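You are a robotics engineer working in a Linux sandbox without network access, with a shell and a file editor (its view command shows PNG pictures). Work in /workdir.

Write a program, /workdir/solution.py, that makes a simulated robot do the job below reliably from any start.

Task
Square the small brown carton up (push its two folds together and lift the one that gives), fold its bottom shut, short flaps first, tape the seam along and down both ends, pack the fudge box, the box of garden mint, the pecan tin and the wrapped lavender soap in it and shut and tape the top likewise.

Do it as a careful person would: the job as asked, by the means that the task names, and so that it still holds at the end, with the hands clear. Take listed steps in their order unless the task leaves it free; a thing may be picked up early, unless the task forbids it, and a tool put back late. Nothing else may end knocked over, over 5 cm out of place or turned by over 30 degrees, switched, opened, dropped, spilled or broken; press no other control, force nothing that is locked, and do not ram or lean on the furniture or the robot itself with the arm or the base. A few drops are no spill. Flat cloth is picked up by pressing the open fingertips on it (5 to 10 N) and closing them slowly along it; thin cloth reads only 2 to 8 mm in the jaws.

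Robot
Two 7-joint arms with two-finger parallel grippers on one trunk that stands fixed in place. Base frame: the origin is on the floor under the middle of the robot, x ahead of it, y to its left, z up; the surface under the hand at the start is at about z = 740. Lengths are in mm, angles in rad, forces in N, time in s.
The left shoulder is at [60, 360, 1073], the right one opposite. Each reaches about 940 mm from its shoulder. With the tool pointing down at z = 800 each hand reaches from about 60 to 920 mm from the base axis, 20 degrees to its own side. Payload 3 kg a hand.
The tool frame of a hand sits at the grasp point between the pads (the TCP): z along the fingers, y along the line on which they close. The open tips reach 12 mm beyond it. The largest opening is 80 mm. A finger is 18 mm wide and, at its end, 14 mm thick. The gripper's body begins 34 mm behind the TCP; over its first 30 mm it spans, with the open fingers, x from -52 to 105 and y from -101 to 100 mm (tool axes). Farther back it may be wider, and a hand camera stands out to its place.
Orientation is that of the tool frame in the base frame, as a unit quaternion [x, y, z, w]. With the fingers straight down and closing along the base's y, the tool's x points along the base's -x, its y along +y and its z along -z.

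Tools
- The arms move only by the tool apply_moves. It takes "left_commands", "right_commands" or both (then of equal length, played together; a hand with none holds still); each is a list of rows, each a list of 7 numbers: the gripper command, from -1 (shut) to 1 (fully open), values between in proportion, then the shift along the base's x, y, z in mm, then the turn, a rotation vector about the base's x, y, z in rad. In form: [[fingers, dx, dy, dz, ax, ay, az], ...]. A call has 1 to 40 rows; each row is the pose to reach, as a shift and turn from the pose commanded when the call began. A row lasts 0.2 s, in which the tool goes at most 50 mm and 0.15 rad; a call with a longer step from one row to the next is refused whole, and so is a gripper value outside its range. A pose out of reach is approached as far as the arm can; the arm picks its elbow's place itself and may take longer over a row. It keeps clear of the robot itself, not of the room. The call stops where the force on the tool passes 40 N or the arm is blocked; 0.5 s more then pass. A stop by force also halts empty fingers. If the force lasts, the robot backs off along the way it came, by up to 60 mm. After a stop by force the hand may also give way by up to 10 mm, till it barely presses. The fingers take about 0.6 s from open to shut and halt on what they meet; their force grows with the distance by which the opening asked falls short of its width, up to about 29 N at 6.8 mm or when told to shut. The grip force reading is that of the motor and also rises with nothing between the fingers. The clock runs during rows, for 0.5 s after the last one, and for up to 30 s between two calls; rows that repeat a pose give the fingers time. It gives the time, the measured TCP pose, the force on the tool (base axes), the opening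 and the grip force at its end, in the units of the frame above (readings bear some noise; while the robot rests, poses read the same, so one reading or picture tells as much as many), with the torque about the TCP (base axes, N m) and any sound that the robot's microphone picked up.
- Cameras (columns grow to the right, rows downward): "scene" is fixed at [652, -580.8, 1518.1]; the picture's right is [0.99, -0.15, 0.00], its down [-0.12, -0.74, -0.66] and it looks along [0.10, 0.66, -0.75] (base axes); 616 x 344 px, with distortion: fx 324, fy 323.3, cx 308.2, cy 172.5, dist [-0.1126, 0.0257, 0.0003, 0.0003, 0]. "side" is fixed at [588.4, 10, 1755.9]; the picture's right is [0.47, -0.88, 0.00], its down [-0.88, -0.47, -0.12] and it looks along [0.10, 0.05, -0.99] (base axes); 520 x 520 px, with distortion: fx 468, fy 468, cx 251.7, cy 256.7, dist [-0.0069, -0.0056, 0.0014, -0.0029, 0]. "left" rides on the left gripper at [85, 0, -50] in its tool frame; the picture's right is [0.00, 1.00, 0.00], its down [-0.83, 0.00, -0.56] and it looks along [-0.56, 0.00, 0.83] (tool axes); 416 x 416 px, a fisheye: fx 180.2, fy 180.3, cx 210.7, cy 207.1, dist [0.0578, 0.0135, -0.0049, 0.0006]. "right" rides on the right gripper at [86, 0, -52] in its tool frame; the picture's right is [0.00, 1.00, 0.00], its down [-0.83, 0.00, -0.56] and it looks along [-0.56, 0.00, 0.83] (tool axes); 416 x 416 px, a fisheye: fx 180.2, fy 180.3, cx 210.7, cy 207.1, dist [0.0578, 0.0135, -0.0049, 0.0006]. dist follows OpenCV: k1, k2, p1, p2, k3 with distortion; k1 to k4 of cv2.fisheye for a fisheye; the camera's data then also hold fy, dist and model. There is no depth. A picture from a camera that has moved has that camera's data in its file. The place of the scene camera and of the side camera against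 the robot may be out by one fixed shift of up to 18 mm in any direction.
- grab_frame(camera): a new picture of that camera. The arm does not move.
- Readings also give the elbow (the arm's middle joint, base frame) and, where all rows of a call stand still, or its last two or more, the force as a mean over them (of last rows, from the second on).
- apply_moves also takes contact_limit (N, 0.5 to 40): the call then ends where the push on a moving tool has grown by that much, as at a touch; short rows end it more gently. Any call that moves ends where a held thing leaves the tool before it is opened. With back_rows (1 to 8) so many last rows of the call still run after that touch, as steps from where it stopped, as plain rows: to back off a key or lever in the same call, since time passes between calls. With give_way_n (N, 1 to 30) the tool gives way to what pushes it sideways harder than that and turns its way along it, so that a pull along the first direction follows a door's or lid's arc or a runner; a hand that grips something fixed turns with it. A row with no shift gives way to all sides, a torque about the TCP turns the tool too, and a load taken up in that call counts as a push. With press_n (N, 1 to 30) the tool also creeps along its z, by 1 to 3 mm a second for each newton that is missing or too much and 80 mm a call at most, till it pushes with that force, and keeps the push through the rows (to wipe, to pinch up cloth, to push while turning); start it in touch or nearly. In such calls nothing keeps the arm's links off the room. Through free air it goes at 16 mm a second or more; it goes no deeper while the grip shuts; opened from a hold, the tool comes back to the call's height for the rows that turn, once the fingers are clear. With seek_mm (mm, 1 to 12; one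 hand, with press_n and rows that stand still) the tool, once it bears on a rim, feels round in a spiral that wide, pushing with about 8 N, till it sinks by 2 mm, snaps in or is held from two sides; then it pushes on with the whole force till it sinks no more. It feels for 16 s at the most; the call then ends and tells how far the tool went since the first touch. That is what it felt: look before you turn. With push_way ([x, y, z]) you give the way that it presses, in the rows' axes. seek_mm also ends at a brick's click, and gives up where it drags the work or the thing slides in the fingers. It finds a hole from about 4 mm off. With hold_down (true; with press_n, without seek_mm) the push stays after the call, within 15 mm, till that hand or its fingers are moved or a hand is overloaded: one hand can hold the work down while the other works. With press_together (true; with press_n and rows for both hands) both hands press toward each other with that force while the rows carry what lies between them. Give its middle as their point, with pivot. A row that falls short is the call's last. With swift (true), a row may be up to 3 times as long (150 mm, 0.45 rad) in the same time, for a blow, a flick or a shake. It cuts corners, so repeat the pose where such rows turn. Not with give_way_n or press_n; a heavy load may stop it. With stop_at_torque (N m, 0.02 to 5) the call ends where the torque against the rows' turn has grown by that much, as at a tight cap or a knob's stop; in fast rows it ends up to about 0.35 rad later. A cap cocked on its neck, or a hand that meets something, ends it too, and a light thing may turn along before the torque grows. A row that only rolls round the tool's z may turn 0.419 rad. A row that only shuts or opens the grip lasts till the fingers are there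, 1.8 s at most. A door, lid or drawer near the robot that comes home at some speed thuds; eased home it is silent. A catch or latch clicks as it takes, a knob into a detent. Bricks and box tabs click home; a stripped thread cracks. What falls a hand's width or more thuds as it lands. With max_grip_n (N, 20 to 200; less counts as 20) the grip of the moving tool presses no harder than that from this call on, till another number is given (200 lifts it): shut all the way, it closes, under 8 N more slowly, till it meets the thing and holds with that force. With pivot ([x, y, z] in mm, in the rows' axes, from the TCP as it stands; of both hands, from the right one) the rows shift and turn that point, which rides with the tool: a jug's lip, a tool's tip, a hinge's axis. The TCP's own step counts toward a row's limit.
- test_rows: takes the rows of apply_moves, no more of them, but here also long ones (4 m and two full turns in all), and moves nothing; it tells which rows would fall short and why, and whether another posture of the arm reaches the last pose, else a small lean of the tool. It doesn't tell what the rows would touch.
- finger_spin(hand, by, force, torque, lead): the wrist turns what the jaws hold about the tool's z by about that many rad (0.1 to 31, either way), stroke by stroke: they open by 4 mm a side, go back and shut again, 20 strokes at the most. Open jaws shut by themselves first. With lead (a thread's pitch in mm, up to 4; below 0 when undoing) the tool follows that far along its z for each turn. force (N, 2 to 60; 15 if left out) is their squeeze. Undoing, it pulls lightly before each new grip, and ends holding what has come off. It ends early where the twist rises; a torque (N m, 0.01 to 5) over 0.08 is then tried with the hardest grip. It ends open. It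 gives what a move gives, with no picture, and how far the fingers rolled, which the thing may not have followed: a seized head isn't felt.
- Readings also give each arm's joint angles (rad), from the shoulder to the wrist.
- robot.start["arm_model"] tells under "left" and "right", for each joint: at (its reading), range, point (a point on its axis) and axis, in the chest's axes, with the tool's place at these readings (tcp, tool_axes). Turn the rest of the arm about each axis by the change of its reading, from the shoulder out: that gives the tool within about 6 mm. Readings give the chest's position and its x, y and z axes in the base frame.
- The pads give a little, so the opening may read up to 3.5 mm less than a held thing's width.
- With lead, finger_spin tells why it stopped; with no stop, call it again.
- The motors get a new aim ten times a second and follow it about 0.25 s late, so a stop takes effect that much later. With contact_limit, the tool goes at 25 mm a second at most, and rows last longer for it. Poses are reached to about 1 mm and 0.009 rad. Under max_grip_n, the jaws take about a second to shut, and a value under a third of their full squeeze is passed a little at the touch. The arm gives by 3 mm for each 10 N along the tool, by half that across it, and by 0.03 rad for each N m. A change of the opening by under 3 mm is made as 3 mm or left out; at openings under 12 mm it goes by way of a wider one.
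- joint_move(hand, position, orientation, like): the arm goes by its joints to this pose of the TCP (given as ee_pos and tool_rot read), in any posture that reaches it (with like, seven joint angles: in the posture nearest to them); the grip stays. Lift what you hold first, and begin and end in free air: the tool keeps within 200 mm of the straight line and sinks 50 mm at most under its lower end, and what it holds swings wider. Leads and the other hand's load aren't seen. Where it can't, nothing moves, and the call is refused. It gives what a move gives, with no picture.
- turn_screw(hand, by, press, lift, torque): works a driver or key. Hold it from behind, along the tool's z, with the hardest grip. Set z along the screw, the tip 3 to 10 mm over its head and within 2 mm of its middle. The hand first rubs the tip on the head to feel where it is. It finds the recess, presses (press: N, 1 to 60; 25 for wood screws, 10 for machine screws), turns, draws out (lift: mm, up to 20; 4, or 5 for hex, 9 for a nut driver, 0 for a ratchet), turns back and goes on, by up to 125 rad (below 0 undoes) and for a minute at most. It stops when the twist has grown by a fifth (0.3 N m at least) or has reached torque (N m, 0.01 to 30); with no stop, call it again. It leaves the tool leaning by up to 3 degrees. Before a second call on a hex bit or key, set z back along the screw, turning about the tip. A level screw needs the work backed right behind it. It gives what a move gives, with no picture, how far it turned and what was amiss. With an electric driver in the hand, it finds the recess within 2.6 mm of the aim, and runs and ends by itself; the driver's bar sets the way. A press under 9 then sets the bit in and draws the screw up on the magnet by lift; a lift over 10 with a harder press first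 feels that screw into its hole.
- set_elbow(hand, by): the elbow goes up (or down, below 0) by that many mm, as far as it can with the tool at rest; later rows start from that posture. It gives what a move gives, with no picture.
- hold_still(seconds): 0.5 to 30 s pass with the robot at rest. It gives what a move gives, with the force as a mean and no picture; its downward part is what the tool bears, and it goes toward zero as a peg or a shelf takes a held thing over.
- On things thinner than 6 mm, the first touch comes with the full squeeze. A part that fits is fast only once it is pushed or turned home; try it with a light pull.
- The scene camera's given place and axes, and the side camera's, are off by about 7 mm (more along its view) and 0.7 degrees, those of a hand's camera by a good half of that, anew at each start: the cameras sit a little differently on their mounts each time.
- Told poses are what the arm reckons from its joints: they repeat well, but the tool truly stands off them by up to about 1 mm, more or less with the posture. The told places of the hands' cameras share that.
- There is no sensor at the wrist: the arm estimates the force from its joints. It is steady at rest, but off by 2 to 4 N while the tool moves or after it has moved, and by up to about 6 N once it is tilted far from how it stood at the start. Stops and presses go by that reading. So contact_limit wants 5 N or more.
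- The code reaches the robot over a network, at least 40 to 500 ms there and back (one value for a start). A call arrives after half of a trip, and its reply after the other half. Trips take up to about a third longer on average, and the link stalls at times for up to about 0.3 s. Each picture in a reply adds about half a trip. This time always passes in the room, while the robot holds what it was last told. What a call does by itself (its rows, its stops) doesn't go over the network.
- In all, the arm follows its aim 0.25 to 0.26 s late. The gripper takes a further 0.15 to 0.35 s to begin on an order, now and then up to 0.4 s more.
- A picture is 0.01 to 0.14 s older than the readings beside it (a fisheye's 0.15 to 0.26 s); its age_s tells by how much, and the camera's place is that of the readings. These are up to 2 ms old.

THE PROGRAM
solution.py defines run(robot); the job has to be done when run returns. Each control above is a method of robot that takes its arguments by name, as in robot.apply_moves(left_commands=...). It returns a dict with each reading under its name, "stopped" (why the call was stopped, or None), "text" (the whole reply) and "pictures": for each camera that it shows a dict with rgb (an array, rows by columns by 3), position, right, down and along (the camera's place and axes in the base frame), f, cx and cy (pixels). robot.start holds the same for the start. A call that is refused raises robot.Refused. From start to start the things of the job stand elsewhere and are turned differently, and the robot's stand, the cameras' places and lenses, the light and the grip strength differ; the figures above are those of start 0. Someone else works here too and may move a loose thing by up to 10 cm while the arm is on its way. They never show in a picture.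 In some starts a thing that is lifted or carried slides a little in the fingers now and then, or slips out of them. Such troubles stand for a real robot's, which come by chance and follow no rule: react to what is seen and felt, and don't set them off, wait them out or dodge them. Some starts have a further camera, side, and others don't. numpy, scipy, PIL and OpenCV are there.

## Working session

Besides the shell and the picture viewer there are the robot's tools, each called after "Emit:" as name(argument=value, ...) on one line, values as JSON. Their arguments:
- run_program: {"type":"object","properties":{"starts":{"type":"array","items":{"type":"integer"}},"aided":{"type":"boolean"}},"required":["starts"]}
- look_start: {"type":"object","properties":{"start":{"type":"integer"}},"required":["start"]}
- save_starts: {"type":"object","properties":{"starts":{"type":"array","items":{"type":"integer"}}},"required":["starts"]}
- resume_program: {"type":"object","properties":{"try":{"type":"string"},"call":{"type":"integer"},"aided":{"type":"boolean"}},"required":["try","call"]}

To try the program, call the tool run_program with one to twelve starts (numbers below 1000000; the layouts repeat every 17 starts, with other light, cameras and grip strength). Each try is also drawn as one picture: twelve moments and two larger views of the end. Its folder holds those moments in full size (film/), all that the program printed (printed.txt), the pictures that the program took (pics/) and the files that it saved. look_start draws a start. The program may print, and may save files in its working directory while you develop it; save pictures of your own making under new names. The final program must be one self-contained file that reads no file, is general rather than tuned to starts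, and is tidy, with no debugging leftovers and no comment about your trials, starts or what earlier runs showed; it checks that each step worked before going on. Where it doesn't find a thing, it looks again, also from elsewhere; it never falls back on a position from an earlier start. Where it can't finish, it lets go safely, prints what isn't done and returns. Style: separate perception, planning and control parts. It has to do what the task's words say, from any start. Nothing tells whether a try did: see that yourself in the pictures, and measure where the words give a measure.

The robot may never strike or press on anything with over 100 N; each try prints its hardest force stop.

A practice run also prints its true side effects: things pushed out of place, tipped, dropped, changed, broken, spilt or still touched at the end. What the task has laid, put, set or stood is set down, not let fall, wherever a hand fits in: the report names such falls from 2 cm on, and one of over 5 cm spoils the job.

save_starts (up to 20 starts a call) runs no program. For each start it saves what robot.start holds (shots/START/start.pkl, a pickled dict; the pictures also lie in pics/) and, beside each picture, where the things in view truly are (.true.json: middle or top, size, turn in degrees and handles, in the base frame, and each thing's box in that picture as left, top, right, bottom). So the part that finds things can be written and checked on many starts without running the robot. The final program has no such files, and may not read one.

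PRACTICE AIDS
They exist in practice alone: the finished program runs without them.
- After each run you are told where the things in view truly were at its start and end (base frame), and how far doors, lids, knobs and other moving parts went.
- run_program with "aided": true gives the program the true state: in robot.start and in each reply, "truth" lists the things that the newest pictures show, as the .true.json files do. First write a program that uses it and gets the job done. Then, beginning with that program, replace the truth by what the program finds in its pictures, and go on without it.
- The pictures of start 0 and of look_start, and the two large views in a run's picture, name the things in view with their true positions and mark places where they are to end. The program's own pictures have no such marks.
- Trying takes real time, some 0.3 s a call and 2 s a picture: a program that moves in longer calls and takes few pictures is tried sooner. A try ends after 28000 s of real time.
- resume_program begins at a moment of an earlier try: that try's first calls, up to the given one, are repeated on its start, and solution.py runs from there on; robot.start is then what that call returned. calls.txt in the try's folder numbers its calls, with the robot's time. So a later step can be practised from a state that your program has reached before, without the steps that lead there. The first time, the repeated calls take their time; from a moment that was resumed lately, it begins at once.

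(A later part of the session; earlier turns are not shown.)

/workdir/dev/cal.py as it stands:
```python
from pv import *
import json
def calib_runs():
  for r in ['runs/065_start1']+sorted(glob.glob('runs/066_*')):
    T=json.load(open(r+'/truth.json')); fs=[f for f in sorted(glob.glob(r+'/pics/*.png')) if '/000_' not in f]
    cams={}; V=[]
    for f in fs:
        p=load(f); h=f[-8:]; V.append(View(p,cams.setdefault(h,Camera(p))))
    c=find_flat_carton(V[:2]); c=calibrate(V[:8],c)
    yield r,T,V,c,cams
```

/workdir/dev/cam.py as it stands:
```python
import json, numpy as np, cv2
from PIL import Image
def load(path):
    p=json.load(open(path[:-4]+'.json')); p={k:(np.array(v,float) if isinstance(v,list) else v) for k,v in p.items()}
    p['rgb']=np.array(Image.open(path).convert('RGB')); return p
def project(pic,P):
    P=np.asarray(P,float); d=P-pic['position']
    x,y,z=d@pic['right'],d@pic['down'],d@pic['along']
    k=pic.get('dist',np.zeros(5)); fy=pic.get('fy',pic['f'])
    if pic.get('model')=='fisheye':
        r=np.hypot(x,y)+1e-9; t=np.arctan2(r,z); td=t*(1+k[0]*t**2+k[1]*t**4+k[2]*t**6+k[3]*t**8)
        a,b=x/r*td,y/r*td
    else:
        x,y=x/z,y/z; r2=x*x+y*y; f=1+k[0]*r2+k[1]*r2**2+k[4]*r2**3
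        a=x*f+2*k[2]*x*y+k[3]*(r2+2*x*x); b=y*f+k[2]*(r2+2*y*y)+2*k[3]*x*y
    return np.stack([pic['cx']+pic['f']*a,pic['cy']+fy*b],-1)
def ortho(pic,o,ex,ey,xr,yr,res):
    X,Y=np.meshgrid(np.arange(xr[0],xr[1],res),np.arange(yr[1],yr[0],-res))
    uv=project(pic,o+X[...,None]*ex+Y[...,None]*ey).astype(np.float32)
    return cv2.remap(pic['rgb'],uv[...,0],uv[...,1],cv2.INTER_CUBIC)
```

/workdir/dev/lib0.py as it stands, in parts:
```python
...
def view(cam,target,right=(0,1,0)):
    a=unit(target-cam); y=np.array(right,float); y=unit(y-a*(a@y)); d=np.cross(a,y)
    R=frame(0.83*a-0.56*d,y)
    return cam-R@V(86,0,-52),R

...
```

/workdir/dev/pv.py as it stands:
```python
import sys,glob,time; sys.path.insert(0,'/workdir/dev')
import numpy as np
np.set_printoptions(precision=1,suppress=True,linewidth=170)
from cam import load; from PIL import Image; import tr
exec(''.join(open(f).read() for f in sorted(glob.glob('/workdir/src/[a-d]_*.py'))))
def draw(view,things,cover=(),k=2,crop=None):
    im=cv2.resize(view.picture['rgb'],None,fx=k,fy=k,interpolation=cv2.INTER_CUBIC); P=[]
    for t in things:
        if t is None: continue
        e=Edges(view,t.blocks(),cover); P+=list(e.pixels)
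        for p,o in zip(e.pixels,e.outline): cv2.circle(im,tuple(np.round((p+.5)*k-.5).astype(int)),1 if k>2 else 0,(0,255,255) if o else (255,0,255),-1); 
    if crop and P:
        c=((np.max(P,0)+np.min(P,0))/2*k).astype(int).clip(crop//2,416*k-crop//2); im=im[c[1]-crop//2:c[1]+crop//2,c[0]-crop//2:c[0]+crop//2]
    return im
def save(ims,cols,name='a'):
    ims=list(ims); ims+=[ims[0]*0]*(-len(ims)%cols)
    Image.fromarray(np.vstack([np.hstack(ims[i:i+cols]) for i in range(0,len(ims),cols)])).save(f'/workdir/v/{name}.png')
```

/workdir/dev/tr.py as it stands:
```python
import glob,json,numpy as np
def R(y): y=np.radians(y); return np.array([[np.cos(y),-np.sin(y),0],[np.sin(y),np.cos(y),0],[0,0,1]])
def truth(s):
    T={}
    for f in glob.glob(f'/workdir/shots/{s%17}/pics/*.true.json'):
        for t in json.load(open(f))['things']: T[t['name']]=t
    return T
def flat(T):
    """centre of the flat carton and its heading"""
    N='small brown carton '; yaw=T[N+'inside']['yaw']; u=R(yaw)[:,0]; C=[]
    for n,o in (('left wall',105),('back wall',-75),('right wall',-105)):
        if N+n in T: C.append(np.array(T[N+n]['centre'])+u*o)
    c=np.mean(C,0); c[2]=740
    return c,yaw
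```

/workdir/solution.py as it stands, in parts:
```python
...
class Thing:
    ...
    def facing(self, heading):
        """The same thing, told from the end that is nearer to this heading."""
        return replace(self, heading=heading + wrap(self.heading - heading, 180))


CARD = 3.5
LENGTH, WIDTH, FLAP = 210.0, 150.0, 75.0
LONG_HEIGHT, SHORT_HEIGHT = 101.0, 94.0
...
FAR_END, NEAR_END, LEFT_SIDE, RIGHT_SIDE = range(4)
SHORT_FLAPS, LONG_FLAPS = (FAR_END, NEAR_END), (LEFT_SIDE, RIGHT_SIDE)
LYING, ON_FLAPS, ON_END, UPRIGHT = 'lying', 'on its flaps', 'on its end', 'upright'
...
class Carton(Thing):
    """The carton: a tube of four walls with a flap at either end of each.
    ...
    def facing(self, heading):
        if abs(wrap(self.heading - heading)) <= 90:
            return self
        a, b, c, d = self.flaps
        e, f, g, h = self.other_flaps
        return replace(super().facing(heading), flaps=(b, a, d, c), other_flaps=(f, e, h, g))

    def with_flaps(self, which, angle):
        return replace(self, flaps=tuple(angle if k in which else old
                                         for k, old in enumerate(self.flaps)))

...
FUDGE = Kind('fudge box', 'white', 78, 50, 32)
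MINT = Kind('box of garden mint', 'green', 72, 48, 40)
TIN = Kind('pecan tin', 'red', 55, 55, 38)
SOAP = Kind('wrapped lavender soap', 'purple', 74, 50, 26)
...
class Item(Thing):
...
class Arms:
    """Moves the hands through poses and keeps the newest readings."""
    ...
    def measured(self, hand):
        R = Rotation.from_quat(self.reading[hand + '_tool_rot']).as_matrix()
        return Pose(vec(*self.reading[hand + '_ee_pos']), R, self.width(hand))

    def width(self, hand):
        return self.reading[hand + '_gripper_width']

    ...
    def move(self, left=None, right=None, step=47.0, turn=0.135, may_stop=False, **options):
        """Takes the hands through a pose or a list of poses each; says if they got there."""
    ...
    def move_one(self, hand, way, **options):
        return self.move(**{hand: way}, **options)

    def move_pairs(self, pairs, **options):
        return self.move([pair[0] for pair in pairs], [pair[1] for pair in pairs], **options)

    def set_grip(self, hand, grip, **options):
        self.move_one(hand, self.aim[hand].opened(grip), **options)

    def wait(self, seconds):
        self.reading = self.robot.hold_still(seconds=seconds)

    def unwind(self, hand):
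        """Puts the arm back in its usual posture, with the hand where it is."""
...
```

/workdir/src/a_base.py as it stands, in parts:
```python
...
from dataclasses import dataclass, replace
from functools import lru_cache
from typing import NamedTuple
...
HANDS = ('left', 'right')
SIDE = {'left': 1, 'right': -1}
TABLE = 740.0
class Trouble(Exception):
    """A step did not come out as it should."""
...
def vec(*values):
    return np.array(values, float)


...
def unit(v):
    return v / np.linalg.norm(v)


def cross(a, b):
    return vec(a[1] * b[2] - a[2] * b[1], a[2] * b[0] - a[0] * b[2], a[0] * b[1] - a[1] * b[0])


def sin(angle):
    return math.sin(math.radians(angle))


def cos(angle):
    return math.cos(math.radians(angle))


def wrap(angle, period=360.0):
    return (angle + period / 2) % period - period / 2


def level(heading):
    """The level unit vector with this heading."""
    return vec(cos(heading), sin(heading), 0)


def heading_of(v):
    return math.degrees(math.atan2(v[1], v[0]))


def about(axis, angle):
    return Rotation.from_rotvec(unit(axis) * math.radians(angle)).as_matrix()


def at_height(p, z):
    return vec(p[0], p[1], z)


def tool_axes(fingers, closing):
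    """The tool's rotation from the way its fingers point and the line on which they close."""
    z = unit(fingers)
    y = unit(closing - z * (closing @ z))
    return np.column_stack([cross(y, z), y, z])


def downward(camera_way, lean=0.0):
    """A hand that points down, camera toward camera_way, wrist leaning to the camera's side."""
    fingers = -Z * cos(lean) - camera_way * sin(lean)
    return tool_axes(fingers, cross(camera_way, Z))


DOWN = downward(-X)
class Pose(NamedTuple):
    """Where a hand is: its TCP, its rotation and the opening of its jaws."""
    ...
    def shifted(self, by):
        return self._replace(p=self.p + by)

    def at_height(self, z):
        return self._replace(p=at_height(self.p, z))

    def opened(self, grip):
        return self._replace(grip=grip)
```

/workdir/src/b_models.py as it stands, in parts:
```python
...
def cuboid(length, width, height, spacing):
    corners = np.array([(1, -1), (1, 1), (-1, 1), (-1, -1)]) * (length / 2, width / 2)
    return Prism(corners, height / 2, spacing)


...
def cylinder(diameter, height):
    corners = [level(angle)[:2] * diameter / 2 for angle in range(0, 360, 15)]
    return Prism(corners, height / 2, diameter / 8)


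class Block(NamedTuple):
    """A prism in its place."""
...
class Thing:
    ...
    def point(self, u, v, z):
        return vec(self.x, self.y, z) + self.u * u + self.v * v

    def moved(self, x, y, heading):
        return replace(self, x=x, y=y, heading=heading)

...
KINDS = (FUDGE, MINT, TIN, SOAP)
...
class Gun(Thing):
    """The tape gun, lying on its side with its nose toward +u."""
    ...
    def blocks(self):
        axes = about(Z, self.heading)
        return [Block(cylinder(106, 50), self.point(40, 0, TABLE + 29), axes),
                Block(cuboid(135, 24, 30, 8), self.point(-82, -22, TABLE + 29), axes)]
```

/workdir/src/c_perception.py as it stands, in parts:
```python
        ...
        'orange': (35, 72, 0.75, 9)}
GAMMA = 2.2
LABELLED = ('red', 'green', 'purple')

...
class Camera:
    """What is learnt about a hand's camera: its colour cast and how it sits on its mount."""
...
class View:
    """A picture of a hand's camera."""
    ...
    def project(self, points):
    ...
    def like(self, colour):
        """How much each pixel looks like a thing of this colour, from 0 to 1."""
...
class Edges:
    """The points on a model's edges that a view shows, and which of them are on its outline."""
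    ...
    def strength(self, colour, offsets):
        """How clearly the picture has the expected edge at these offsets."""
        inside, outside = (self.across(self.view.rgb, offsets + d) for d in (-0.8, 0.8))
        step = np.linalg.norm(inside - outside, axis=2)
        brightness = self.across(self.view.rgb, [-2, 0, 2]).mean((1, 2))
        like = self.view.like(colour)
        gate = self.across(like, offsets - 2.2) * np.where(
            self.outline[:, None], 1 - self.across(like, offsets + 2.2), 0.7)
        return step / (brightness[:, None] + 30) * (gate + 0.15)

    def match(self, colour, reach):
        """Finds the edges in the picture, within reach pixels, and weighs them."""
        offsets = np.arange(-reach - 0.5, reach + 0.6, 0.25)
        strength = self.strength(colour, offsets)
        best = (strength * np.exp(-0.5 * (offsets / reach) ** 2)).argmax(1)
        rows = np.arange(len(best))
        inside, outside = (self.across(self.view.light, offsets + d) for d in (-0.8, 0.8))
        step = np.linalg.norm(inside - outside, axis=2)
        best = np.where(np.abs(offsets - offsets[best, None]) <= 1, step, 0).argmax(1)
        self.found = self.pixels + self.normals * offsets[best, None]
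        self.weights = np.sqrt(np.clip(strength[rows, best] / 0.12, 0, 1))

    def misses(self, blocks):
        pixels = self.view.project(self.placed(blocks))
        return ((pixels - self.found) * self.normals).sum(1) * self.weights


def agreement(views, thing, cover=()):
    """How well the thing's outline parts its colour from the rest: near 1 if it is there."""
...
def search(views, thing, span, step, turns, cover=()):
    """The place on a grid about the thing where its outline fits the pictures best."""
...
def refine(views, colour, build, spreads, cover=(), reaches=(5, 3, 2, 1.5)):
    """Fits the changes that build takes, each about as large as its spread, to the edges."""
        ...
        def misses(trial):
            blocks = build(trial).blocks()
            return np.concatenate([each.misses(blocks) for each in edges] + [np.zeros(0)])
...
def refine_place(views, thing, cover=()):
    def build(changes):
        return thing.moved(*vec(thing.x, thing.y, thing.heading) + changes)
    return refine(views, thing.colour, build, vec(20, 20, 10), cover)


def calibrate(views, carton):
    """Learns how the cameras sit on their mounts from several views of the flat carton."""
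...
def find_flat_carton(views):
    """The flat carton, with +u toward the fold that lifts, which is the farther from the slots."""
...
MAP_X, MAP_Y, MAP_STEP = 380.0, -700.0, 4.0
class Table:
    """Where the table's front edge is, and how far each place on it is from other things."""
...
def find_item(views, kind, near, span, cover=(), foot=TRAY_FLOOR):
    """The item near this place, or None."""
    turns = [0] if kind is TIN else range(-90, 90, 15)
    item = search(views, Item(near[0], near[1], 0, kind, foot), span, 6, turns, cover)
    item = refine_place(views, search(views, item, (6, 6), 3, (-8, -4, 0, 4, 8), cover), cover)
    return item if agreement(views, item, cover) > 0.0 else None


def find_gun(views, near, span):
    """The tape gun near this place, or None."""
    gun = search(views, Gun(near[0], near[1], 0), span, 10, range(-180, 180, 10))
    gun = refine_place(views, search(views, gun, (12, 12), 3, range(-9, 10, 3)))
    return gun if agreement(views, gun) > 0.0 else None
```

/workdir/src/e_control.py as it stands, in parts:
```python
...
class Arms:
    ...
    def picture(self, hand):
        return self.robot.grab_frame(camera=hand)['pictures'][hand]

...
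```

```bash
cd /workdir; python - <<'E'
s=open('src/c_perception.py').read()
s=s.replace("self.view.light,","self.view.rgb,").replace("GAMMA = 2.2\n","")
s='\n'.join(l for l in s.split('\n') if 'GAMMA' not in l)
open('src/c_perception.py','w').write(s)
E
grep -h '"f"' runs/066*/pics/002_left.json runs/066*/pics/003_right.json | sed 's/.*"f"/f/' | cut -c1-110
cat > dev/t.py <<'E'
from cal import *
import pv
for r,T,V,c,cams in calib_runs():
    K=list(cams.values()); C,yw=tr.flat(T); F=[dict(v.picture) for v in V]
    for mode in ('none','f','size','c'):
        class Big:
            def __init__(s,c,k): s.c,s.k=c,k
            def blocks(s):
                M=np.diag([s.k,s.k,1]); return [Block(b.shape,s.c.centre+M@(b.centre-s.c.centre),M@b.axes) for b in s.c.blocks()]
        def build(x):
            global last; last=x
            for k,m in zip(K,x[3:15].reshape(2,6)): k.mount=m
            for n,(v,f) in enumerate(zip(V,F)):
                for key in ('f','fy'): v.picture[key]=f[key]*(1+x[15+n%2]/100*(mode=='f'))
                for j,key in enumerate(('cx','cy')): v.picture[key]=f[key]+x[15+n%2*2+j]*(mode=='c')
            return Big(c.moved(*vec(c.x,c.y,c.heading)+x[:3]),1+x[15]/100*(mode=='size'))
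        o=refine(V[:8],'card',build,np.r_[20,20,10,np.tile([3,3,3,.3,.3,.3],2),2,2,2,2],reaches=(8,6,4,3,2,1.5)); R=[]
        for v in V[:8]:
            e=Edges(v,o.blocks()); e.match('card',2); R+=list(np.abs(e.misses(o.blocks()))[e.outline&(e.weights>.9)])
        print(r[14:],mode,vec(o.c.x-C[0],o.c.y-C[1]),*[k.mount for k in K],np.round(last[15:],2).tolist(),'%.3f'%np.mean(np.clip(R,0,1.5)))
E
python dev/t.py
```

```text
f: 180.2, "cx": 210.7, "cy": 207.1, "fy": 180.3, "dist": [0.0578, 0.0135, -0.0049, 0.0006], "model": "fisheye"
f: 180.2, "cx": 210.7, "cy": 207.1, "fy": 180.3, "dist": [0.0578, 0.0135, -0.0049, 0.0006], "model": "fisheye"
f: 180.2, "cx": 210.7, "cy": 207.1, "fy": 180.3, "dist": [0.0578, 0.0135, -0.0049, 0.0006], "model": "fisheye"
f: 180.2, "cx": 210.7, "cy": 207.1, "fy": 180.3, "dist": [0.0578, 0.0135, -0.0049, 0.0006], "model": "fisheye"
f: 180.2, "cx": 210.7, "cy": 207.1, "fy": 180.3, "dist": [0.0578, 0.0135, -0.0049, 0.0006], "model": "fisheye"
f: 180.2, "cx": 210.7, "cy": 207.1, "fy": 180.3, "dist": [0.0578, 0.0135, -0.0049, 0.0006], "model": "fisheye"
f: 180.2, "cx": 210.7, "cy": 207.1, "fy": 180.3, "dist": [0.0578, 0.0135, -0.0049, 0.0006], "model": "fisheye"
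f: 180.2, "cx": 210.7, "cy": 207.1, "fy": 180.3, "dist": [0.0578, 0.0135, -0.0049, 0.0006], "model": "fisheye"
1 none [-2.   0.5] [-0.  -0.9 -1.9 -0.7  0.2 -0.2] [ 0.6 -5.7 -0.5 -0.2  0.1  0.5] [0.0, 0.0, 0.0, 0.0] 0.410
1 f [-2.   0.5] [-0.2 -0.9 -1.  -0.7  0.2 -0.2] [ 0.6 -5.7  0.2 -0.2  0.1  0.5] [-0.22, -0.21, 0.0, 0.0] 0.403
1 size [-2.3  0.2] [-0.8  3.  -0.2 -0.4  0.1 -0. ] [ 1.1 -3.7 -1.4  0.   0.   0.5] [0.28, 0.0, 0.0, 0.0] 0.648
1 c [-1.9  0.4] [-0.6 -1.3 -1.5 -0.2 -0.1 -0.1] [ 0.5 -6.4 -0.2  0.1 -0.   0.5] [-1.0, -1.62, -0.35, -1.28] 0.401
27 none [ 0.1 -0.4] [ 5.8  3.4  6.1  0.1  0.1 -0. ] [-3.5  4.3 -5.7  0.2  0.3 -0.1] [0.0, 0.0, 0.0, 0.0] 0.495
27 f [-0.2 -0.4] [6.  3.5 5.8 0.1 0.  0. ] [-2.9  3.6 -2.6  0.1  0.2 -0.1] [0.1, -0.89, 0.0, 0.0] 0.497
27 size [ 0.2 -0.4] [ 5.6  2.   4.9 -0.   0.2 -0.1] [-3.7  2.7 -7.1  0.1  0.3 -0.1] [0.76, 0.0, 0.0, 0.0] 0.368
27 c [ 0.1 -0.2] [ 5.6  3.5  6.1  0.1  0.1 -0. ] [-4.1  5.3 -6.3  0.1 -0.1 -0.1] [-0.19, 0.33, -1.51, 0.54] 0.484
33 none [-0.9  0.7] [ 1.8  0.4  1.8 -0.3  0.1  0. ] [-0.4 -1.5  5.6 -0.2  0.2  0. ] [0.0, 0.0, 0.0, 0.0] 0.321
33 f [-1.   0.7] [ 1.8  0.6  0.8 -0.2  0.1  0. ] [-0.5 -1.2  3.2 -0.2  0.2  0. ] [0.26, 0.67, 0.0, 0.0] 0.310
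33 size [-1.   0.7] [ 1.7  0.5  1.9 -0.2  0.1  0. ] [-0.5 -1.4  5.7 -0.2  0.2  0. ] [-0.07, 0.0, 0.0, 0.0] 0.318
33 c [-0.9  0.7] [ 1.3  0.2  1.9 -0.1 -0.1  0. ] [-0.5 -1.7  5.7 -0.1  0.1  0. ] [-0.99, -0.51, -0.13, -0.37] 0.317
5 none [-0.3 -1.1] [ 2.4  0.   0.9 -0.2 -0.1  0.1] [ 1.1 -1.9  0.8 -0.2 -0.   0.2] [0.0, 0.0, 0.0, 0.0] 0.393
5 f [-0.3 -1. ] [ 2.7  0.3 -1.1 -0.2 -0.2  0.1] [ 1.1 -1.9  1.5 -0.2 -0.   0.2] [0.62, -0.18, 0.0, 0.0] 0.378
5 size [ 0.  -0.5] [ 1.5  0.7  1.7 -0.1  0.1 -0.1] [-2.7  0.4  1.6 -0.1  0.3  0.1] [-0.1, 0.0, 0.0, 0.0] 0.405
5 c [-0.3 -1.1] [ 2.3 -0.4  1.2  0.1 -0.3  0.1] [ 0.9 -2.2  1.  -0.  -0.1  0.2] [-0.68, -1.26, -0.33, -0.78] 0.375
8 none [ 0.3 -0.4] [ 2.   6.2 -5.4 -0.1 -0.3 -0. ] [1.  2.5 4.3 0.2 0.2 0.1] [0.0, 0.0, 0.0, 0.0] 0.552
8 f [ 0.2 -0.4] [ 1.9  6.3 -5.1 -0.1 -0.3 -0. ] [0.9 2.4 4.4 0.2 0.2 0. ] [-0.04, -0.03, 0.0, 0.0] 0.552
8 size [ 0.4 -0.4] [ 1.1  3.9 -7.1 -0.4 -0.1 -0.1] [ 0.1  0.2  3.4 -0.1  0.3  0.2] [0.92, 0.0, 0.0, 0.0] 0.398
8 c [ 0.4 -0.4] [ 2.7  5.4 -5.3 -0.  -0.1 -0. ] [ 0.3  2.6  4.3  0.  -0.2  0.1] [0.81, -0.52, -1.59, 0.56] 0.534
```

```bash
cd /workdir; cat > dev/t.py <<'E'
from cal import *
import pv
old=Edges.misses
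B={}
def misses(self,blocks):
    mm=np.linalg.norm(self.view.project(self.points+self.out)-self.pixels,axis=1)
    return old(self,blocks)+(B['px'][id(self.view.camera)]+B['mm']*mm)*self.weights
Edges0=Edges.misses
for r,T,V,c,cams in calib_runs():
    K=list(cams.values()); C,yw=tr.flat(T); Edges.misses=misses
    for mode in ('px','mm','corner','z'):
        def build(x):
            global last; last=x
            for k,m in zip(K,x[3:15].reshape(2,6)): k.mount=m
            B['px']={id(k):x[15+i]*(mode=='px') for i,k in enumerate(K)}; B['mm']=x[15]*(mode=='mm'); pv.TABLE=740+x[15]*(mode=='z')
            return replace(c.moved(*vec(c.x,c.y,c.heading)+x[:3]),corner=2+x[15]*(mode=='corner'))
        o=refine(V[:8],'card',build,np.r_[20,20,10,np.tile([3,3,3,.3,.3,.3],2),2,2],reaches=(8,6,4,3,2,1.5)); R=[]
        for v in V[:8]:
            e=Edges(v,o.blocks()); e.match('card',2); R+=list(np.abs(e.misses(o.blocks()))[e.outline&(e.weights>.9)])
        print(r[14:],mode,vec(o.x-C[0],o.y-C[1]),*[k.mount for k in K],np.round(last[15:],2).tolist(),'%.3f'%np.mean(np.clip(R,0,1.5)))
    Edges.misses=old; pv.TABLE=740
E
python dev/t.py
```

```text
1 px [-2.   0.5] [-0.4  0.1  0.4 -0.5  0.2 -0.1] [ 0.6 -5.4  0.2 -0.1  0.1  0.5] [-0.51, -0.23] 0.360
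1 mm [-3.4 -2.3] [ 2.8 -2.6 -0.9 -0.5 -0.2 -0. ] [-5.8 -0.1 -0.5 -0.2  0.2  0.3] [0.61, 0.0] 1.124
1 corner [-2.   0.5] [-0.1 -0.6 -2.4 -0.6  0.2 -0.2] [ 0.6 -5.3 -0.7 -0.2  0.1  0.5] [0.16, 0.0] 0.408
1 z [-2.   0.5] [-0.1 -0.6 -2.3 -0.7  0.2 -0.2] [ 0.6 -5.4 -0.8 -0.2  0.1  0.5] [0.46, 0.0] 0.410
27 px [ 0.2 -0.1] [ 5.6  3.   5.4  0.1  0.2 -0.1] [-4.   4.9 -8.   0.2  0.4 -0.1] [0.26, 0.65] 0.404
27 mm [ 0.3 -0.4] [ 5.6  3.   4.1  0.1  0.2 -0.1] [-3.7  3.3 -7.7  0.1  0.3 -0.1] [1.09, 0.0] 0.379
27 corner [ 0.3 -0.9] [ 6.4  4.8  4.6  0.2  0.1 -0. ] [-3.1  4.4 -6.5  0.2  0.2 -0.1] [0.67, 0.0] 0.478
27 z [ 0.1 -0.3] [ 5.8  2.9  7.   0.1  0.1 -0. ] [-3.5  4.  -5.1  0.2  0.3 -0.1] [-1.02, 0.0] 0.488
33 px [-0.9  1.1] [ 1.7  0.1  2.3 -0.3  0.2  0. ] [-0.5 -1.2  5.2 -0.2  0.2  0. ] [-0.13, 0.11] 0.334
33 mm [-0.9  0.7] [ 1.8  0.5  1.8 -0.2  0.1  0. ] [-0.4 -1.5  5.6 -0.2  0.2  0. ] [-0.03, 0.0] 0.322
33 corner [-1.   0.7] [ 1.7  0.5  1.7 -0.3  0.2  0. ] [-0.4 -1.5  5.5 -0.2  0.2  0. ] [0.05, 0.0] 0.313
33 z [-0.9  0.7] [ 1.7  1.3  0.5 -0.3  0.2  0. ] [-0.4 -0.6  4.3 -0.2  0.2  0. ] [1.57, 0.0] 0.322
5 px [-0.3 -1. ] [ 2.4  0.   1.5 -0.2 -0.1  0.1] [ 1.  -1.6  1.6 -0.2 -0.   0.2] [-0.17, -0.19] 0.390
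5 mm [-0.3 -0.8] [ 3.4 -0.4  0.8 -0.4  0.   0.2] [-0.6 -0.4 -0.2 -0.1 -0.   0.3] [-0.52, 0.0] 0.652
5 corner [-0.2 -1.1] [ 2.4 -0.   0.9 -0.2 -0.1  0.1] [ 1.1 -1.8  0.8 -0.2 -0.   0.2] [0.01, 0.0] 0.392
5 z [-0.3 -1.1] [ 2.4  0.3  0.5 -0.2 -0.1  0.1] [ 1.  -1.6  0.4 -0.2 -0.   0.2] [0.52, 0.0] 0.389
8 px [0.5 0.3] [ 1.3  5.  -6.  -0.2 -0.1 -0.1] [0.1 3.1 1.6 0.1 0.3 0.2] [0.26, 0.88] 0.444
8 mm [ 0.5 -0.4] [ 1.2  4.9 -7.9 -0.3 -0.1 -0.1] [ 0.2  0.7  2.6 -0.   0.3  0.2] [1.36, 0.0] 0.388
8 corner [ 0.6 -1. ] [ 2.   7.5 -7.4 -0.1 -0.3 -0. ] [1.2 1.8 4.1 0.1 0.1 0.2] [0.75, 0.0] 0.519
8 z [ 0.3 -0.4] [ 2.   5.5 -4.3 -0.1 -0.3 -0. ] [1.  1.7 5.4 0.2 0.2 0.1] [-1.3, 0.0] 0.554
```

```bash
cd /workdir; python - <<'E'
import sys; sys.path.insert(0,'dev')
import tr,numpy as np
for s in range(17):
    T=tr.truth(s); N='small brown carton'
    print(s,T[N+' inside']['size'],T.get(N,{}).get('size'),[T[k]['size'] for k in ('fudge box','box of garden mint','pecan tin','wrapped lavender soap') if k in T]==[[78,50,32],[72,48,40],[55,55,38],[50,74,26]],end='; ')
E
cat > dev/t.py <<'E'
from cal import *
ims=[]
for r,T,V,c,cams in calib_runs():
    if r[-2:] in('t8','t5'):
        for v in (V[4],V[5]):
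            P=c.point(-180 if v is V[4] else 180,50,748); uv=v.project(P); k=10; x,y=(uv-22).astype(int)
            im=cv2.resize(v.picture['rgb'][y:y+44,x:x+38],None,fx=k,fy=k,interpolation=cv2.INTER_NEAREST); e=Edges(v,c.blocks()); e.match('card',2)
            for p,q in zip(e.pixels,e.found):
                cv2.circle(im,tuple(((p-(x,y)+.5)*k).astype(int)),2,(0,255,255),-1); cv2.circle(im,tuple(((q-(x,y)+.5)*k).astype(int)),2,(255,0,0),-1)
            ims.append(im)
save(ims,4)
E
python dev/t.py
```

```text
0 [198.0, 138.0] None True; 1 [198.0, 138.0] [210.0, 101.0, 4.0] True; 2 [198.0, 138.0] [210.0, 101.0, 4.0] True; 3 [198.0, 138.0] [210.0, 101.0, 4.0] True; 4 [198.0, 138.0] [210.0, 101.0, 4.0] True; 5 [198.0, 138.0] [210.0, 101.0, 4.0] True; 6 [198.0, 138.0] [210.0, 101.0, 4.0] True; 7 [198.0, 138.0] [210.0, 101.0, 4.0] True; 8 [198.0, 138.0] [210.0, 101.0, 4.0] True; 9 [198.0, 138.0] [210.0, 101.0, 4.0] True; 10 [198.0, 138.0] [210.0, 101.0, 4.0] True; 11 [198.0, 138.0] [210.0, 101.0, 4.0] True; 12 [198.0, 138.0] [210.0, 101.0, 4.0] True; 13 [198.0, 138.0] None True; 14 [198.0, 138.0] [210.0, 101.0, 4.0] True; 15 [198.0, 138.0] [210.0, 101.0, 4.0] True; 16 [198.0, 138.0] [210.0, 101.0, 4.0] True; 
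```

View /workdir/v/a.png

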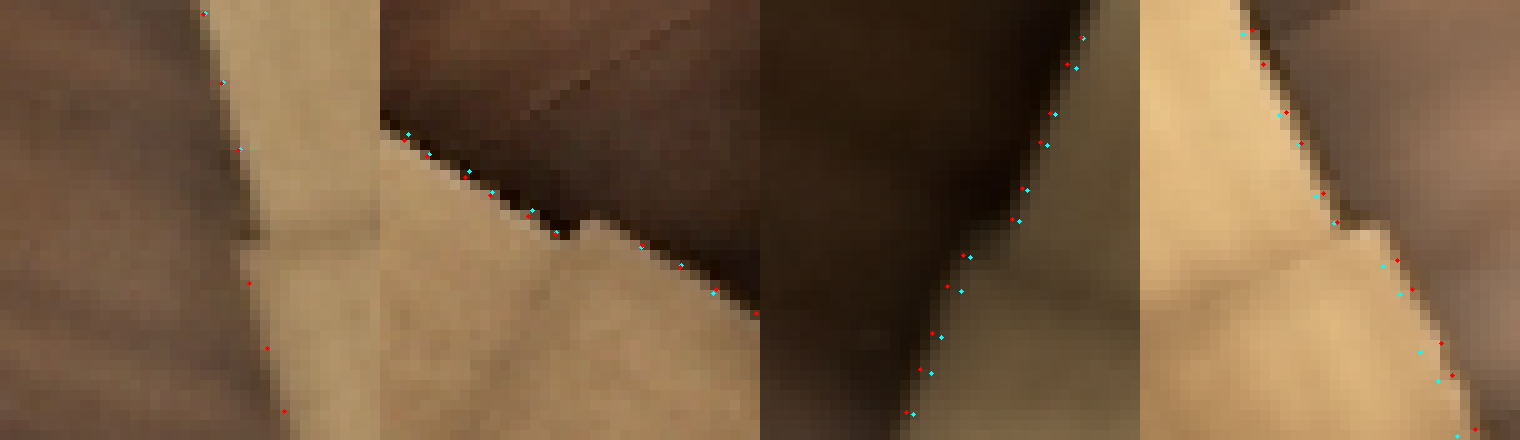

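```bash
cd /workdir; python - <<'E'
s=open('src/b_models.py').read()
s=s.replace("self.point(40, 0, TABLE + 29)","self.point(35, 11, TABLE + 29)").replace("cuboid(135, 24, 30, 8), self.point(-82, -22, TABLE + 29)","cuboid(134, 20, 30, 8), self.point(-84, -15.5, TABLE + 29)").replace("cylinder(106, 50)","cylinder(107, 50)")
open('src/b_models.py','w').write(s)
E
cat > dev/t.py <<'E'
from cal import *
import pv
old=Edges.misses
B={}
def misses(self,blocks):
    mm=np.linalg.norm(self.view.project(self.points+self.out)-self.pixels,axis=1)
    return old(self,blocks)+(B['px'][id(self.view.camera)]+B['mm']*mm)*self.weights
E={}
for r,T,V,c,cams in calib_runs():
    K=list(cams.values()); C,yw=tr.flat(T); M0=[k.mount.copy() for k in K]
    for mode in ('none','px','mm','raw'):
        Edges.misses=misses
        def build(x):
            global last; last=x
            for k,m,m0 in zip(K,x[3:15].reshape(2,6),M0): k.mount=(m+m0)*(mode!='raw')
            B['px']={id(k):x[15+i]*(mode=='px') for i,k in enumerate(K)}; B['mm']=x[15]*(mode=='mm')
            return c.moved(*vec(c.x,c.y,c.heading)+x[:3])
        o=refine(V[:8],'card',build,np.r_[20,20,10,np.tile([3,3,3,.3,.3,.3],2),1,1],reaches=(3,2,1.5)); Edges.misses=old; e=[]
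        for vs in ([V[8]],[V[10]],[V[8],V[10]]):
          x=[]
          for k in KINDS:
            t=T[k.name]; i=find_item(vs,k,t['centre'],(12,12)); x.append((i.x-t['centre'][0],i.y-t['centre'][1]))
          e.append(np.sqrt(np.mean(np.square(x))*2))
        t=T['blue tape gun']; g=refine_place([V[9],V[11]],Gun(*t['centre'][:2],t['yaw']))
        E.setdefault(mode,[]).append(e); print(r[14:],mode,vec(*e),vec(g.x-t['centre'][0],g.y-t['centre'][1],g.heading-t['yaw']),end=' | ')
    print()
for m in E: print(m,np.mean(E[m],0))
E
python dev/t.py
```

```text
1 none [1.7 1.  1.2] [-0.   1.3 -0.1] | 1 px [2.1 1.9 1.5] [-0.   1.4 -0.1] | 1 mm [2.1 2.5 1.7] [ 1.9  0.9 -0.5] | 1 raw [3.  1.7 1.9] [ 5.2 -0.3  0.4] | 
27 none [2.4 1.8 1.7] [ 3.8 -2.1  0.5] | 27 px [2.2 1.4 1.5] [ 3.7 -2.5  0.7] | 27 mm [2.4 1.5 1.6] [ 3.2 -2.8  0.6] | 27 raw [7.8 7.7 7.7] [ 0.7 -1.6  0.4] | 
33 none [1.7 3.9 1.8] [0.8 0.3 0.8] | 33 px [1.6 3.8 1.8] [1.  0.3 0.9] | 33 mm [1.7 3.9 1.8] [0.8 0.3 0.8] | 33 raw [4.3 6.1 4.7] [ 0.3 -1.6  0.9] | 
5 none [2.8 3.4 2.5] [-0.5  1.8 -1. ] | 5 px [2.9 3.5 2.5] [-0.3  1.9 -1. ] | 5 mm [2.7 3.8 2.4] [ 0.1  1.2 -1.2] | 5 raw [5.2 3.3 3.2] [ 0.2  0.5 -0.9] | 
8 none [4.1 2.2 2.2] [ 3.4 -2.6 -0.1] | 8 px [3.3 2.4 2.1] [ 2.8 -3.2 -0.2] | 8 mm [2.6 2.7 2.4] [ 1.9 -3.3 -0.1] | 8 raw [2.1 3.7 3.1] [ 3.  -5.3 -0.2] | 
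none [2.5 2.5 1.9]
px [2.4 2.6 1.9]
mm [2.3 2.9 2. ]
raw [4.5 4.5 4.1]
```

```bash
cd /workdir; cat >> src/c_perception.py <<'E'


def scan_flap(views, carton, flap):
    """The carton with this flap at the angle that the pictures bear out best."""
    def support(angle):
        blocks = carton.with_flaps([flap], angle).blocks()
        total = -((angle - carton.flaps[flap]) / 60) ** 2
        for view in views:
            edges = Edges(view, blocks, only=[4 + flap])
            if len(edges.points):
                strength = edges.strength('card', np.arange(-1.5, 1.6, 0.75)).max(1)
                total += (np.minimum(strength / 0.15, 1) - 0.4).sum()
        return total
    return carton.with_flaps([flap], max(range(-100, 101, 4), key=support))


def fit_carton(views, guess, loose):
    """The carton close to the guess, with the angles of the flaps that may stand anyhow."""
    carton = search(views, guess, (20, 20), 5, range(-9, 10, 3))
    if carton.stance == LYING:
        def lying(corner):
            shift = carton.u * WIDTH / 2 * (cos(corner) - cos(carton.corner))
            return replace(carton, x=carton.x + shift[0], y=carton.y + shift[1], corner=corner)
        carton = max(map(lying, [carton.corner, *range(2, 120, 6)]),
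                     key=lambda each: agreement(views, each))
    carton = refine_place(views, carton)
    for flap in loose:
        carton = scan_flap(views, carton, flap)
    start = carton

    def build(changes):
        return replace(start.moved(*vec(start.x, start.y, start.heading) + changes[:3]),
                       corner=start.corner + changes[3], flaps=tuple(start.flaps + changes[4:8]),
                       other_flaps=tuple(start.other_flaps + changes[8:]))
    return refine(views, 'card', build, np.r_[10, 10, 5, 3, [5] * 4, [1] * 4], reaches=(4, 3, 2, 1.5))


def find_carton(views, guesses, loose):
    """The carton at or near one of the guesses, the likeliest of them first; or None."""
    best, best_score = None, 0.0
    for wide in (False, True):
        for guess in guesses:
            if wide:
                guess = search(views, guess, (150, 150), 12, range(-90, 90, 10))
            carton = fit_carton(views, guess, loose)
            score = agreement(views, carton)
            if score > 0.65:
                return carton
            if score > best_score:
                best, best_score = carton, score
    return best
E
cat > src/d_planning.py <<'E'


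# ======================================================================================
# Planning: places for the carton
# ======================================================================================

ACROSS, ALONG = -110.0, -20.0
FLAT_LENGTH, FLAT_WIDTH = LENGTH + WIDTH, LONG_HEIGHT + 2 * FLAP
FLAT_OUTLINE = cuboid(FLAT_LENGTH, FLAT_WIDTH, 1, 25).points[:, :2]
SQUARING_ROOM = np.array([(-225, 0), (-200, 50), (-200, -50), (-195, 100), (-195, -100),
                          (205, 0), (225, 0)])


def crowding(table, places, points, wanted):
    """How far these points of a thing fall short of the wanted room, at each x, y and heading."""
    x, y, heading = np.moveaxis(np.asarray(places, float)[..., None], -2, 0)
    c, s = np.cos(np.radians(heading)), np.sin(np.radians(heading))
    u, v = points.T
    room = table.room(np.stack([x + u * c - v * s, y + u * s + v * c], -1))
    return (np.maximum(wanted - room, 0) ** 2).sum(-1)


def place_of(thing):
    return vec(thing.x, thing.y, thing.heading)


def squaring_place(table, carton):
    """A place where the flat carton can be squared: its own, if that will do."""
    best = vec(max(table.edge + 95, 620), -130, -90)
    grid = np.stack(np.meshgrid(range(0, 50, 15), range(-100, 101, 10), range(-25, 26, 5)), -1)
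    places = np.vstack([place_of(carton), best + grid.reshape(-1, 3)])
    costs = ((((places - best) / (25, 60, 12)) ** 2).sum(1)
             + crowding(table, places, FLAT_OUTLINE, 15) / 100
             + crowding(table, places, SQUARING_ROOM, 15) / 30)
    costs[0] -= 2
    return carton.moved(*places[costs.argmin()])


def sliding_way(table, carton, goal):
    """Places along a way on which the flat carton passes the other things."""
    start, end = place_of(carton), place_of(goal)
    end[2] = start[2] + wrap(end[2] - start[2])
    middle = (start + end) / 2
    grid = np.meshgrid(range(-40, 41, 20), range(-120, 121, 20), vec(-0.5, 0, 0.5) * (end - start)[2])
    vias = middle + np.stack(grid, -1).reshape(-1, 3)
    vias = vias[vias[:, 0] >= min(start[0], end[0], table.edge + 80) - 1]
    ways = np.concatenate([np.linspace(start, vias, 8, False), np.linspace(vias, end, 9)])
    costs = crowding(table, ways, FLAT_OUTLINE, 15).sum(0) + ((vias - middle) ** 2).sum(1) / 10
    return ways[:, costs.argmin()]


def working_place(table, carton, heading, room, y=-110):
    """A place near the table's front edge with this much room around the standing carton."""
    x = max(table.edge + 125, 620)
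    ys = np.arange(-220, -20, 5)
    places = np.column_stack([np.full(len(ys), x), ys, np.zeros(len(ys))])
    costs = crowding(table, places, np.zeros((1, 2)), room) + (ys - y) ** 2 / 20
    return carton.moved(x, float(ys[costs.argmin()]), heading)


# ======================================================================================
# Planning: poses of the hands
# ======================================================================================

CAMERA_IN_HAND = vec(85, 0, -50)
FINGERTIP = vec(9, 14, 12)
WRIST, REACH = 210.0, 800.0


def shoulder(hand):
    return vec(60, 360 * SIDE[hand], 1073)


def spare_reach(hand, pose):
    return REACH - np.linalg.norm(pose.p - pose.R[:, 2] * WRIST - shoulder(hand))


def within_reach(hand, pose):
    toward = unit(at_height(shoulder(hand) - pose.p, 0))
    return pose.shifted(toward * max(0, 30 - spare_reach(hand, pose)))


def looking(hand, target, side, distance, height):
    """A hand whose camera looks at the target from this heading, distance and height."""
    R = downward(level(side), max(0.0, math.degrees(math.atan2(distance, height)) - 16))
    eye = target + level(side) * distance + Z * height
    return within_reach(hand, Pose(eye - R @ CAMERA_IN_HAND, R, 80))


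def survey_poses(shift=0):
    return [Pose(vec(620 + shift, y, 1170), DOWN, 80) for y in (170, -300)]


def calibration_poses(carton):
    return [[within_reach(hand, Pose(vec(carton.x - 15, carton.y + 175 * SIDE[hand], z),
                                     about(Z, -SIDE[hand] * twist) @ DOWN, 80)) for hand in HANDS]
            for z, twist in ((1000, 90), (900, 160), (900, 20))]


def watching_poses(carton, side=110):
    return [looking(hand, carton.centre, SIDE[hand] * side, 240, 280) for hand in HANDS]


def touching(point, normal, R, grip=0.0):
    """The pose in which the fingertips meet a surface with this normal at this point."""
    corner = -np.clip(R.T @ normal * 8, -1, 1) * (FINGERTIP + Y * grip / 2)
    return Pose(point - R @ at_height(corner, FINGERTIP[2]), R, grip)


def carried(pose, start, end):
    """The pose that rides with a thing from one of its places to another."""
    turn = about(Z, end.heading - start.heading)
    return pose._replace(p=vec(end.x, end.y, 0) + turn @ (pose.p - vec(start.x, start.y, 0)),
                         R=turn @ pose.R)


def carrying(pose, start, end):
    count = 1 + int(max(abs(end.heading - start.heading) / 3.5,
                        math.hypot(end.x - start.x, end.y - start.y) / 15))
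    return [carried(pose, start, start.moved(*place))
            for place in np.linspace(place_of(start), place_of(end), count + 1)[1:]]


def dragging(carton, way):
    """Two fingertips that press on the flat carton and take it along the way."""
    left = 90 - (way[-1, 2] - way[0, 2]) / 2
    poses = [touching(vec(carton.x, carton.y, TABLE + 2 * CARD - 4) + out * 90, Z, downward(out, 12))
             for out in (level(left), -level(left))]
    return [[carried(pose, carton, carton.moved(*place)) for pose in poses] for place in way]


class Squaring:
    """The poses for squaring: the left hand pushes one fold, the right one lifts the other."""

    def __init__(self, carton):
        self.u = carton.u
        self.end = carton.point((LENGTH + WIDTH * cos(carton.corner)) / 2, 0, TABLE + CARD)

    def _fingertip(self, point, way, lean):
        R = downward(way, -lean)
        return Pose(point - R @ (FINGERTIP * (1, 0, 1)), R, 0)

    def pushing(self, corner, squeeze):
        lean = float(np.clip(corner - 18, 0, 52))
        height = 1.5 + 18 * sin(lean)
        fold = self.end - self.u * (LENGTH + WIDTH * cos(corner))
        inward = squeeze - CARD * sin(corner) + max(0, height - 5) * cos(corner) / sin(corner)
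        return self._fingertip(fold + self.u * inward + Z * (height - CARD), self.u, lean)

    def lifting(self, corner, squeeze):
        fold = self.end + Z * WIDTH * sin(corner)
        return self._fingertip(fold + self.u * (CARD * sin(corner) - squeeze) - Z * 7.2, -self.u, -4)

    def both(self, corner, squeeze):
        return self.pushing(corner, squeeze), self.lifting(corner, squeeze)

    def clawing(self, corner, along=0.0, up=0.0):
        """The open hand over the lifted fold: one pad behind it, the other fingertip on top."""
        R = tool_axes(-Z * cos(15) - self.u * sin(15), -self.u)
        fold = (self.end + Z * (WIDTH * sin(corner) + CARD + up)
                + self.u * (CARD * sin(corner) + along))
        return Pose(fold - self.u * 70 / cos(15) - R @ vec(0, 35, FINGERTIP[2]), R, 70)

    def overbending(self, corner, up):
        along = WIDTH * (cos(corner) - cos(88)) - 4
        if corner > 90:
            along -= 18 * cos(corner) / sin(corner)
        return self.clawing(corner, along, up)


def standing_up(carton):
    """The right hand takes the lying tube by its upper near flap and stands it on its far flaps."""
    away = carton.v
    hinge = carton.centre + (Z * (WIDTH * sin(carton.corner) + CARD) - away * LONG_HEIGHT) / 2
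    hinge += carton.u * WIDTH / 2 * cos(carton.corner)
    pinch = Pose(hinge - away * 50, tool_axes(away, -Z), 0)
    pivot = carton.point(0, FLAT_WIDTH / 2, TABLE)
    way = []
    for angle in range(5, 91, 5):
        turn = about(carton.u, -angle)
        back = (FLAT_WIDTH + WIDTH + CARD) / 2 * min(1, angle / 45)
        way.append(Pose(pivot - away * back + turn @ (pinch.p - pivot), turn @ pinch.R, 0))
    return pinch, way


def flap_plane(carton, flap, angle):
    """A flap's hinge, the way out along the flap at this angle, and its outer face's normal."""
    hinge, inward = carton.hinge(flap)
    return hinge, Z * cos(angle) + inward * sin(angle), Z * sin(angle) - inward * cos(angle)


def pinching(carton, flap, angle, camera_way, out=55):
    hinge, along, _ = flap_plane(carton, flap, angle)
    return Pose(hinge + along * out, tool_axes(-along, cross(camera_way, along)), 0)


def on_short_flaps(carton, angle, gap=0.0, out=None):
    """Both hands, shut, on the outer faces of the short flaps, turned so as to pass each other."""
    poses = []
    for flap in (NEAR_END, FAR_END):
        hinge, along, normal = flap_plane(carton, flap, angle)
        inward = carton.hinge(flap)[1]
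        side = cross(Z, inward)
        R = about(side, -15) @ downward(side * sin(50) - inward * cos(50))
        reach = out or np.interp(angle, (0, 50, 90, 135), (62, 55, 38, 36))
        poses.append(touching(hinge + along * reach + normal * (CARD / 2 + gap) - side * 14,
                              normal, R))
    return poses


def on_long_flaps(carton, angle, gap=0.0):
    """Both hands, half open, on the outer faces of the long flaps."""
    poses = []
    for flap in LONG_FLAPS:
        hinge, along, normal = flap_plane(carton, flap, angle)
        R = downward(-carton.hinge(flap)[1], 25)
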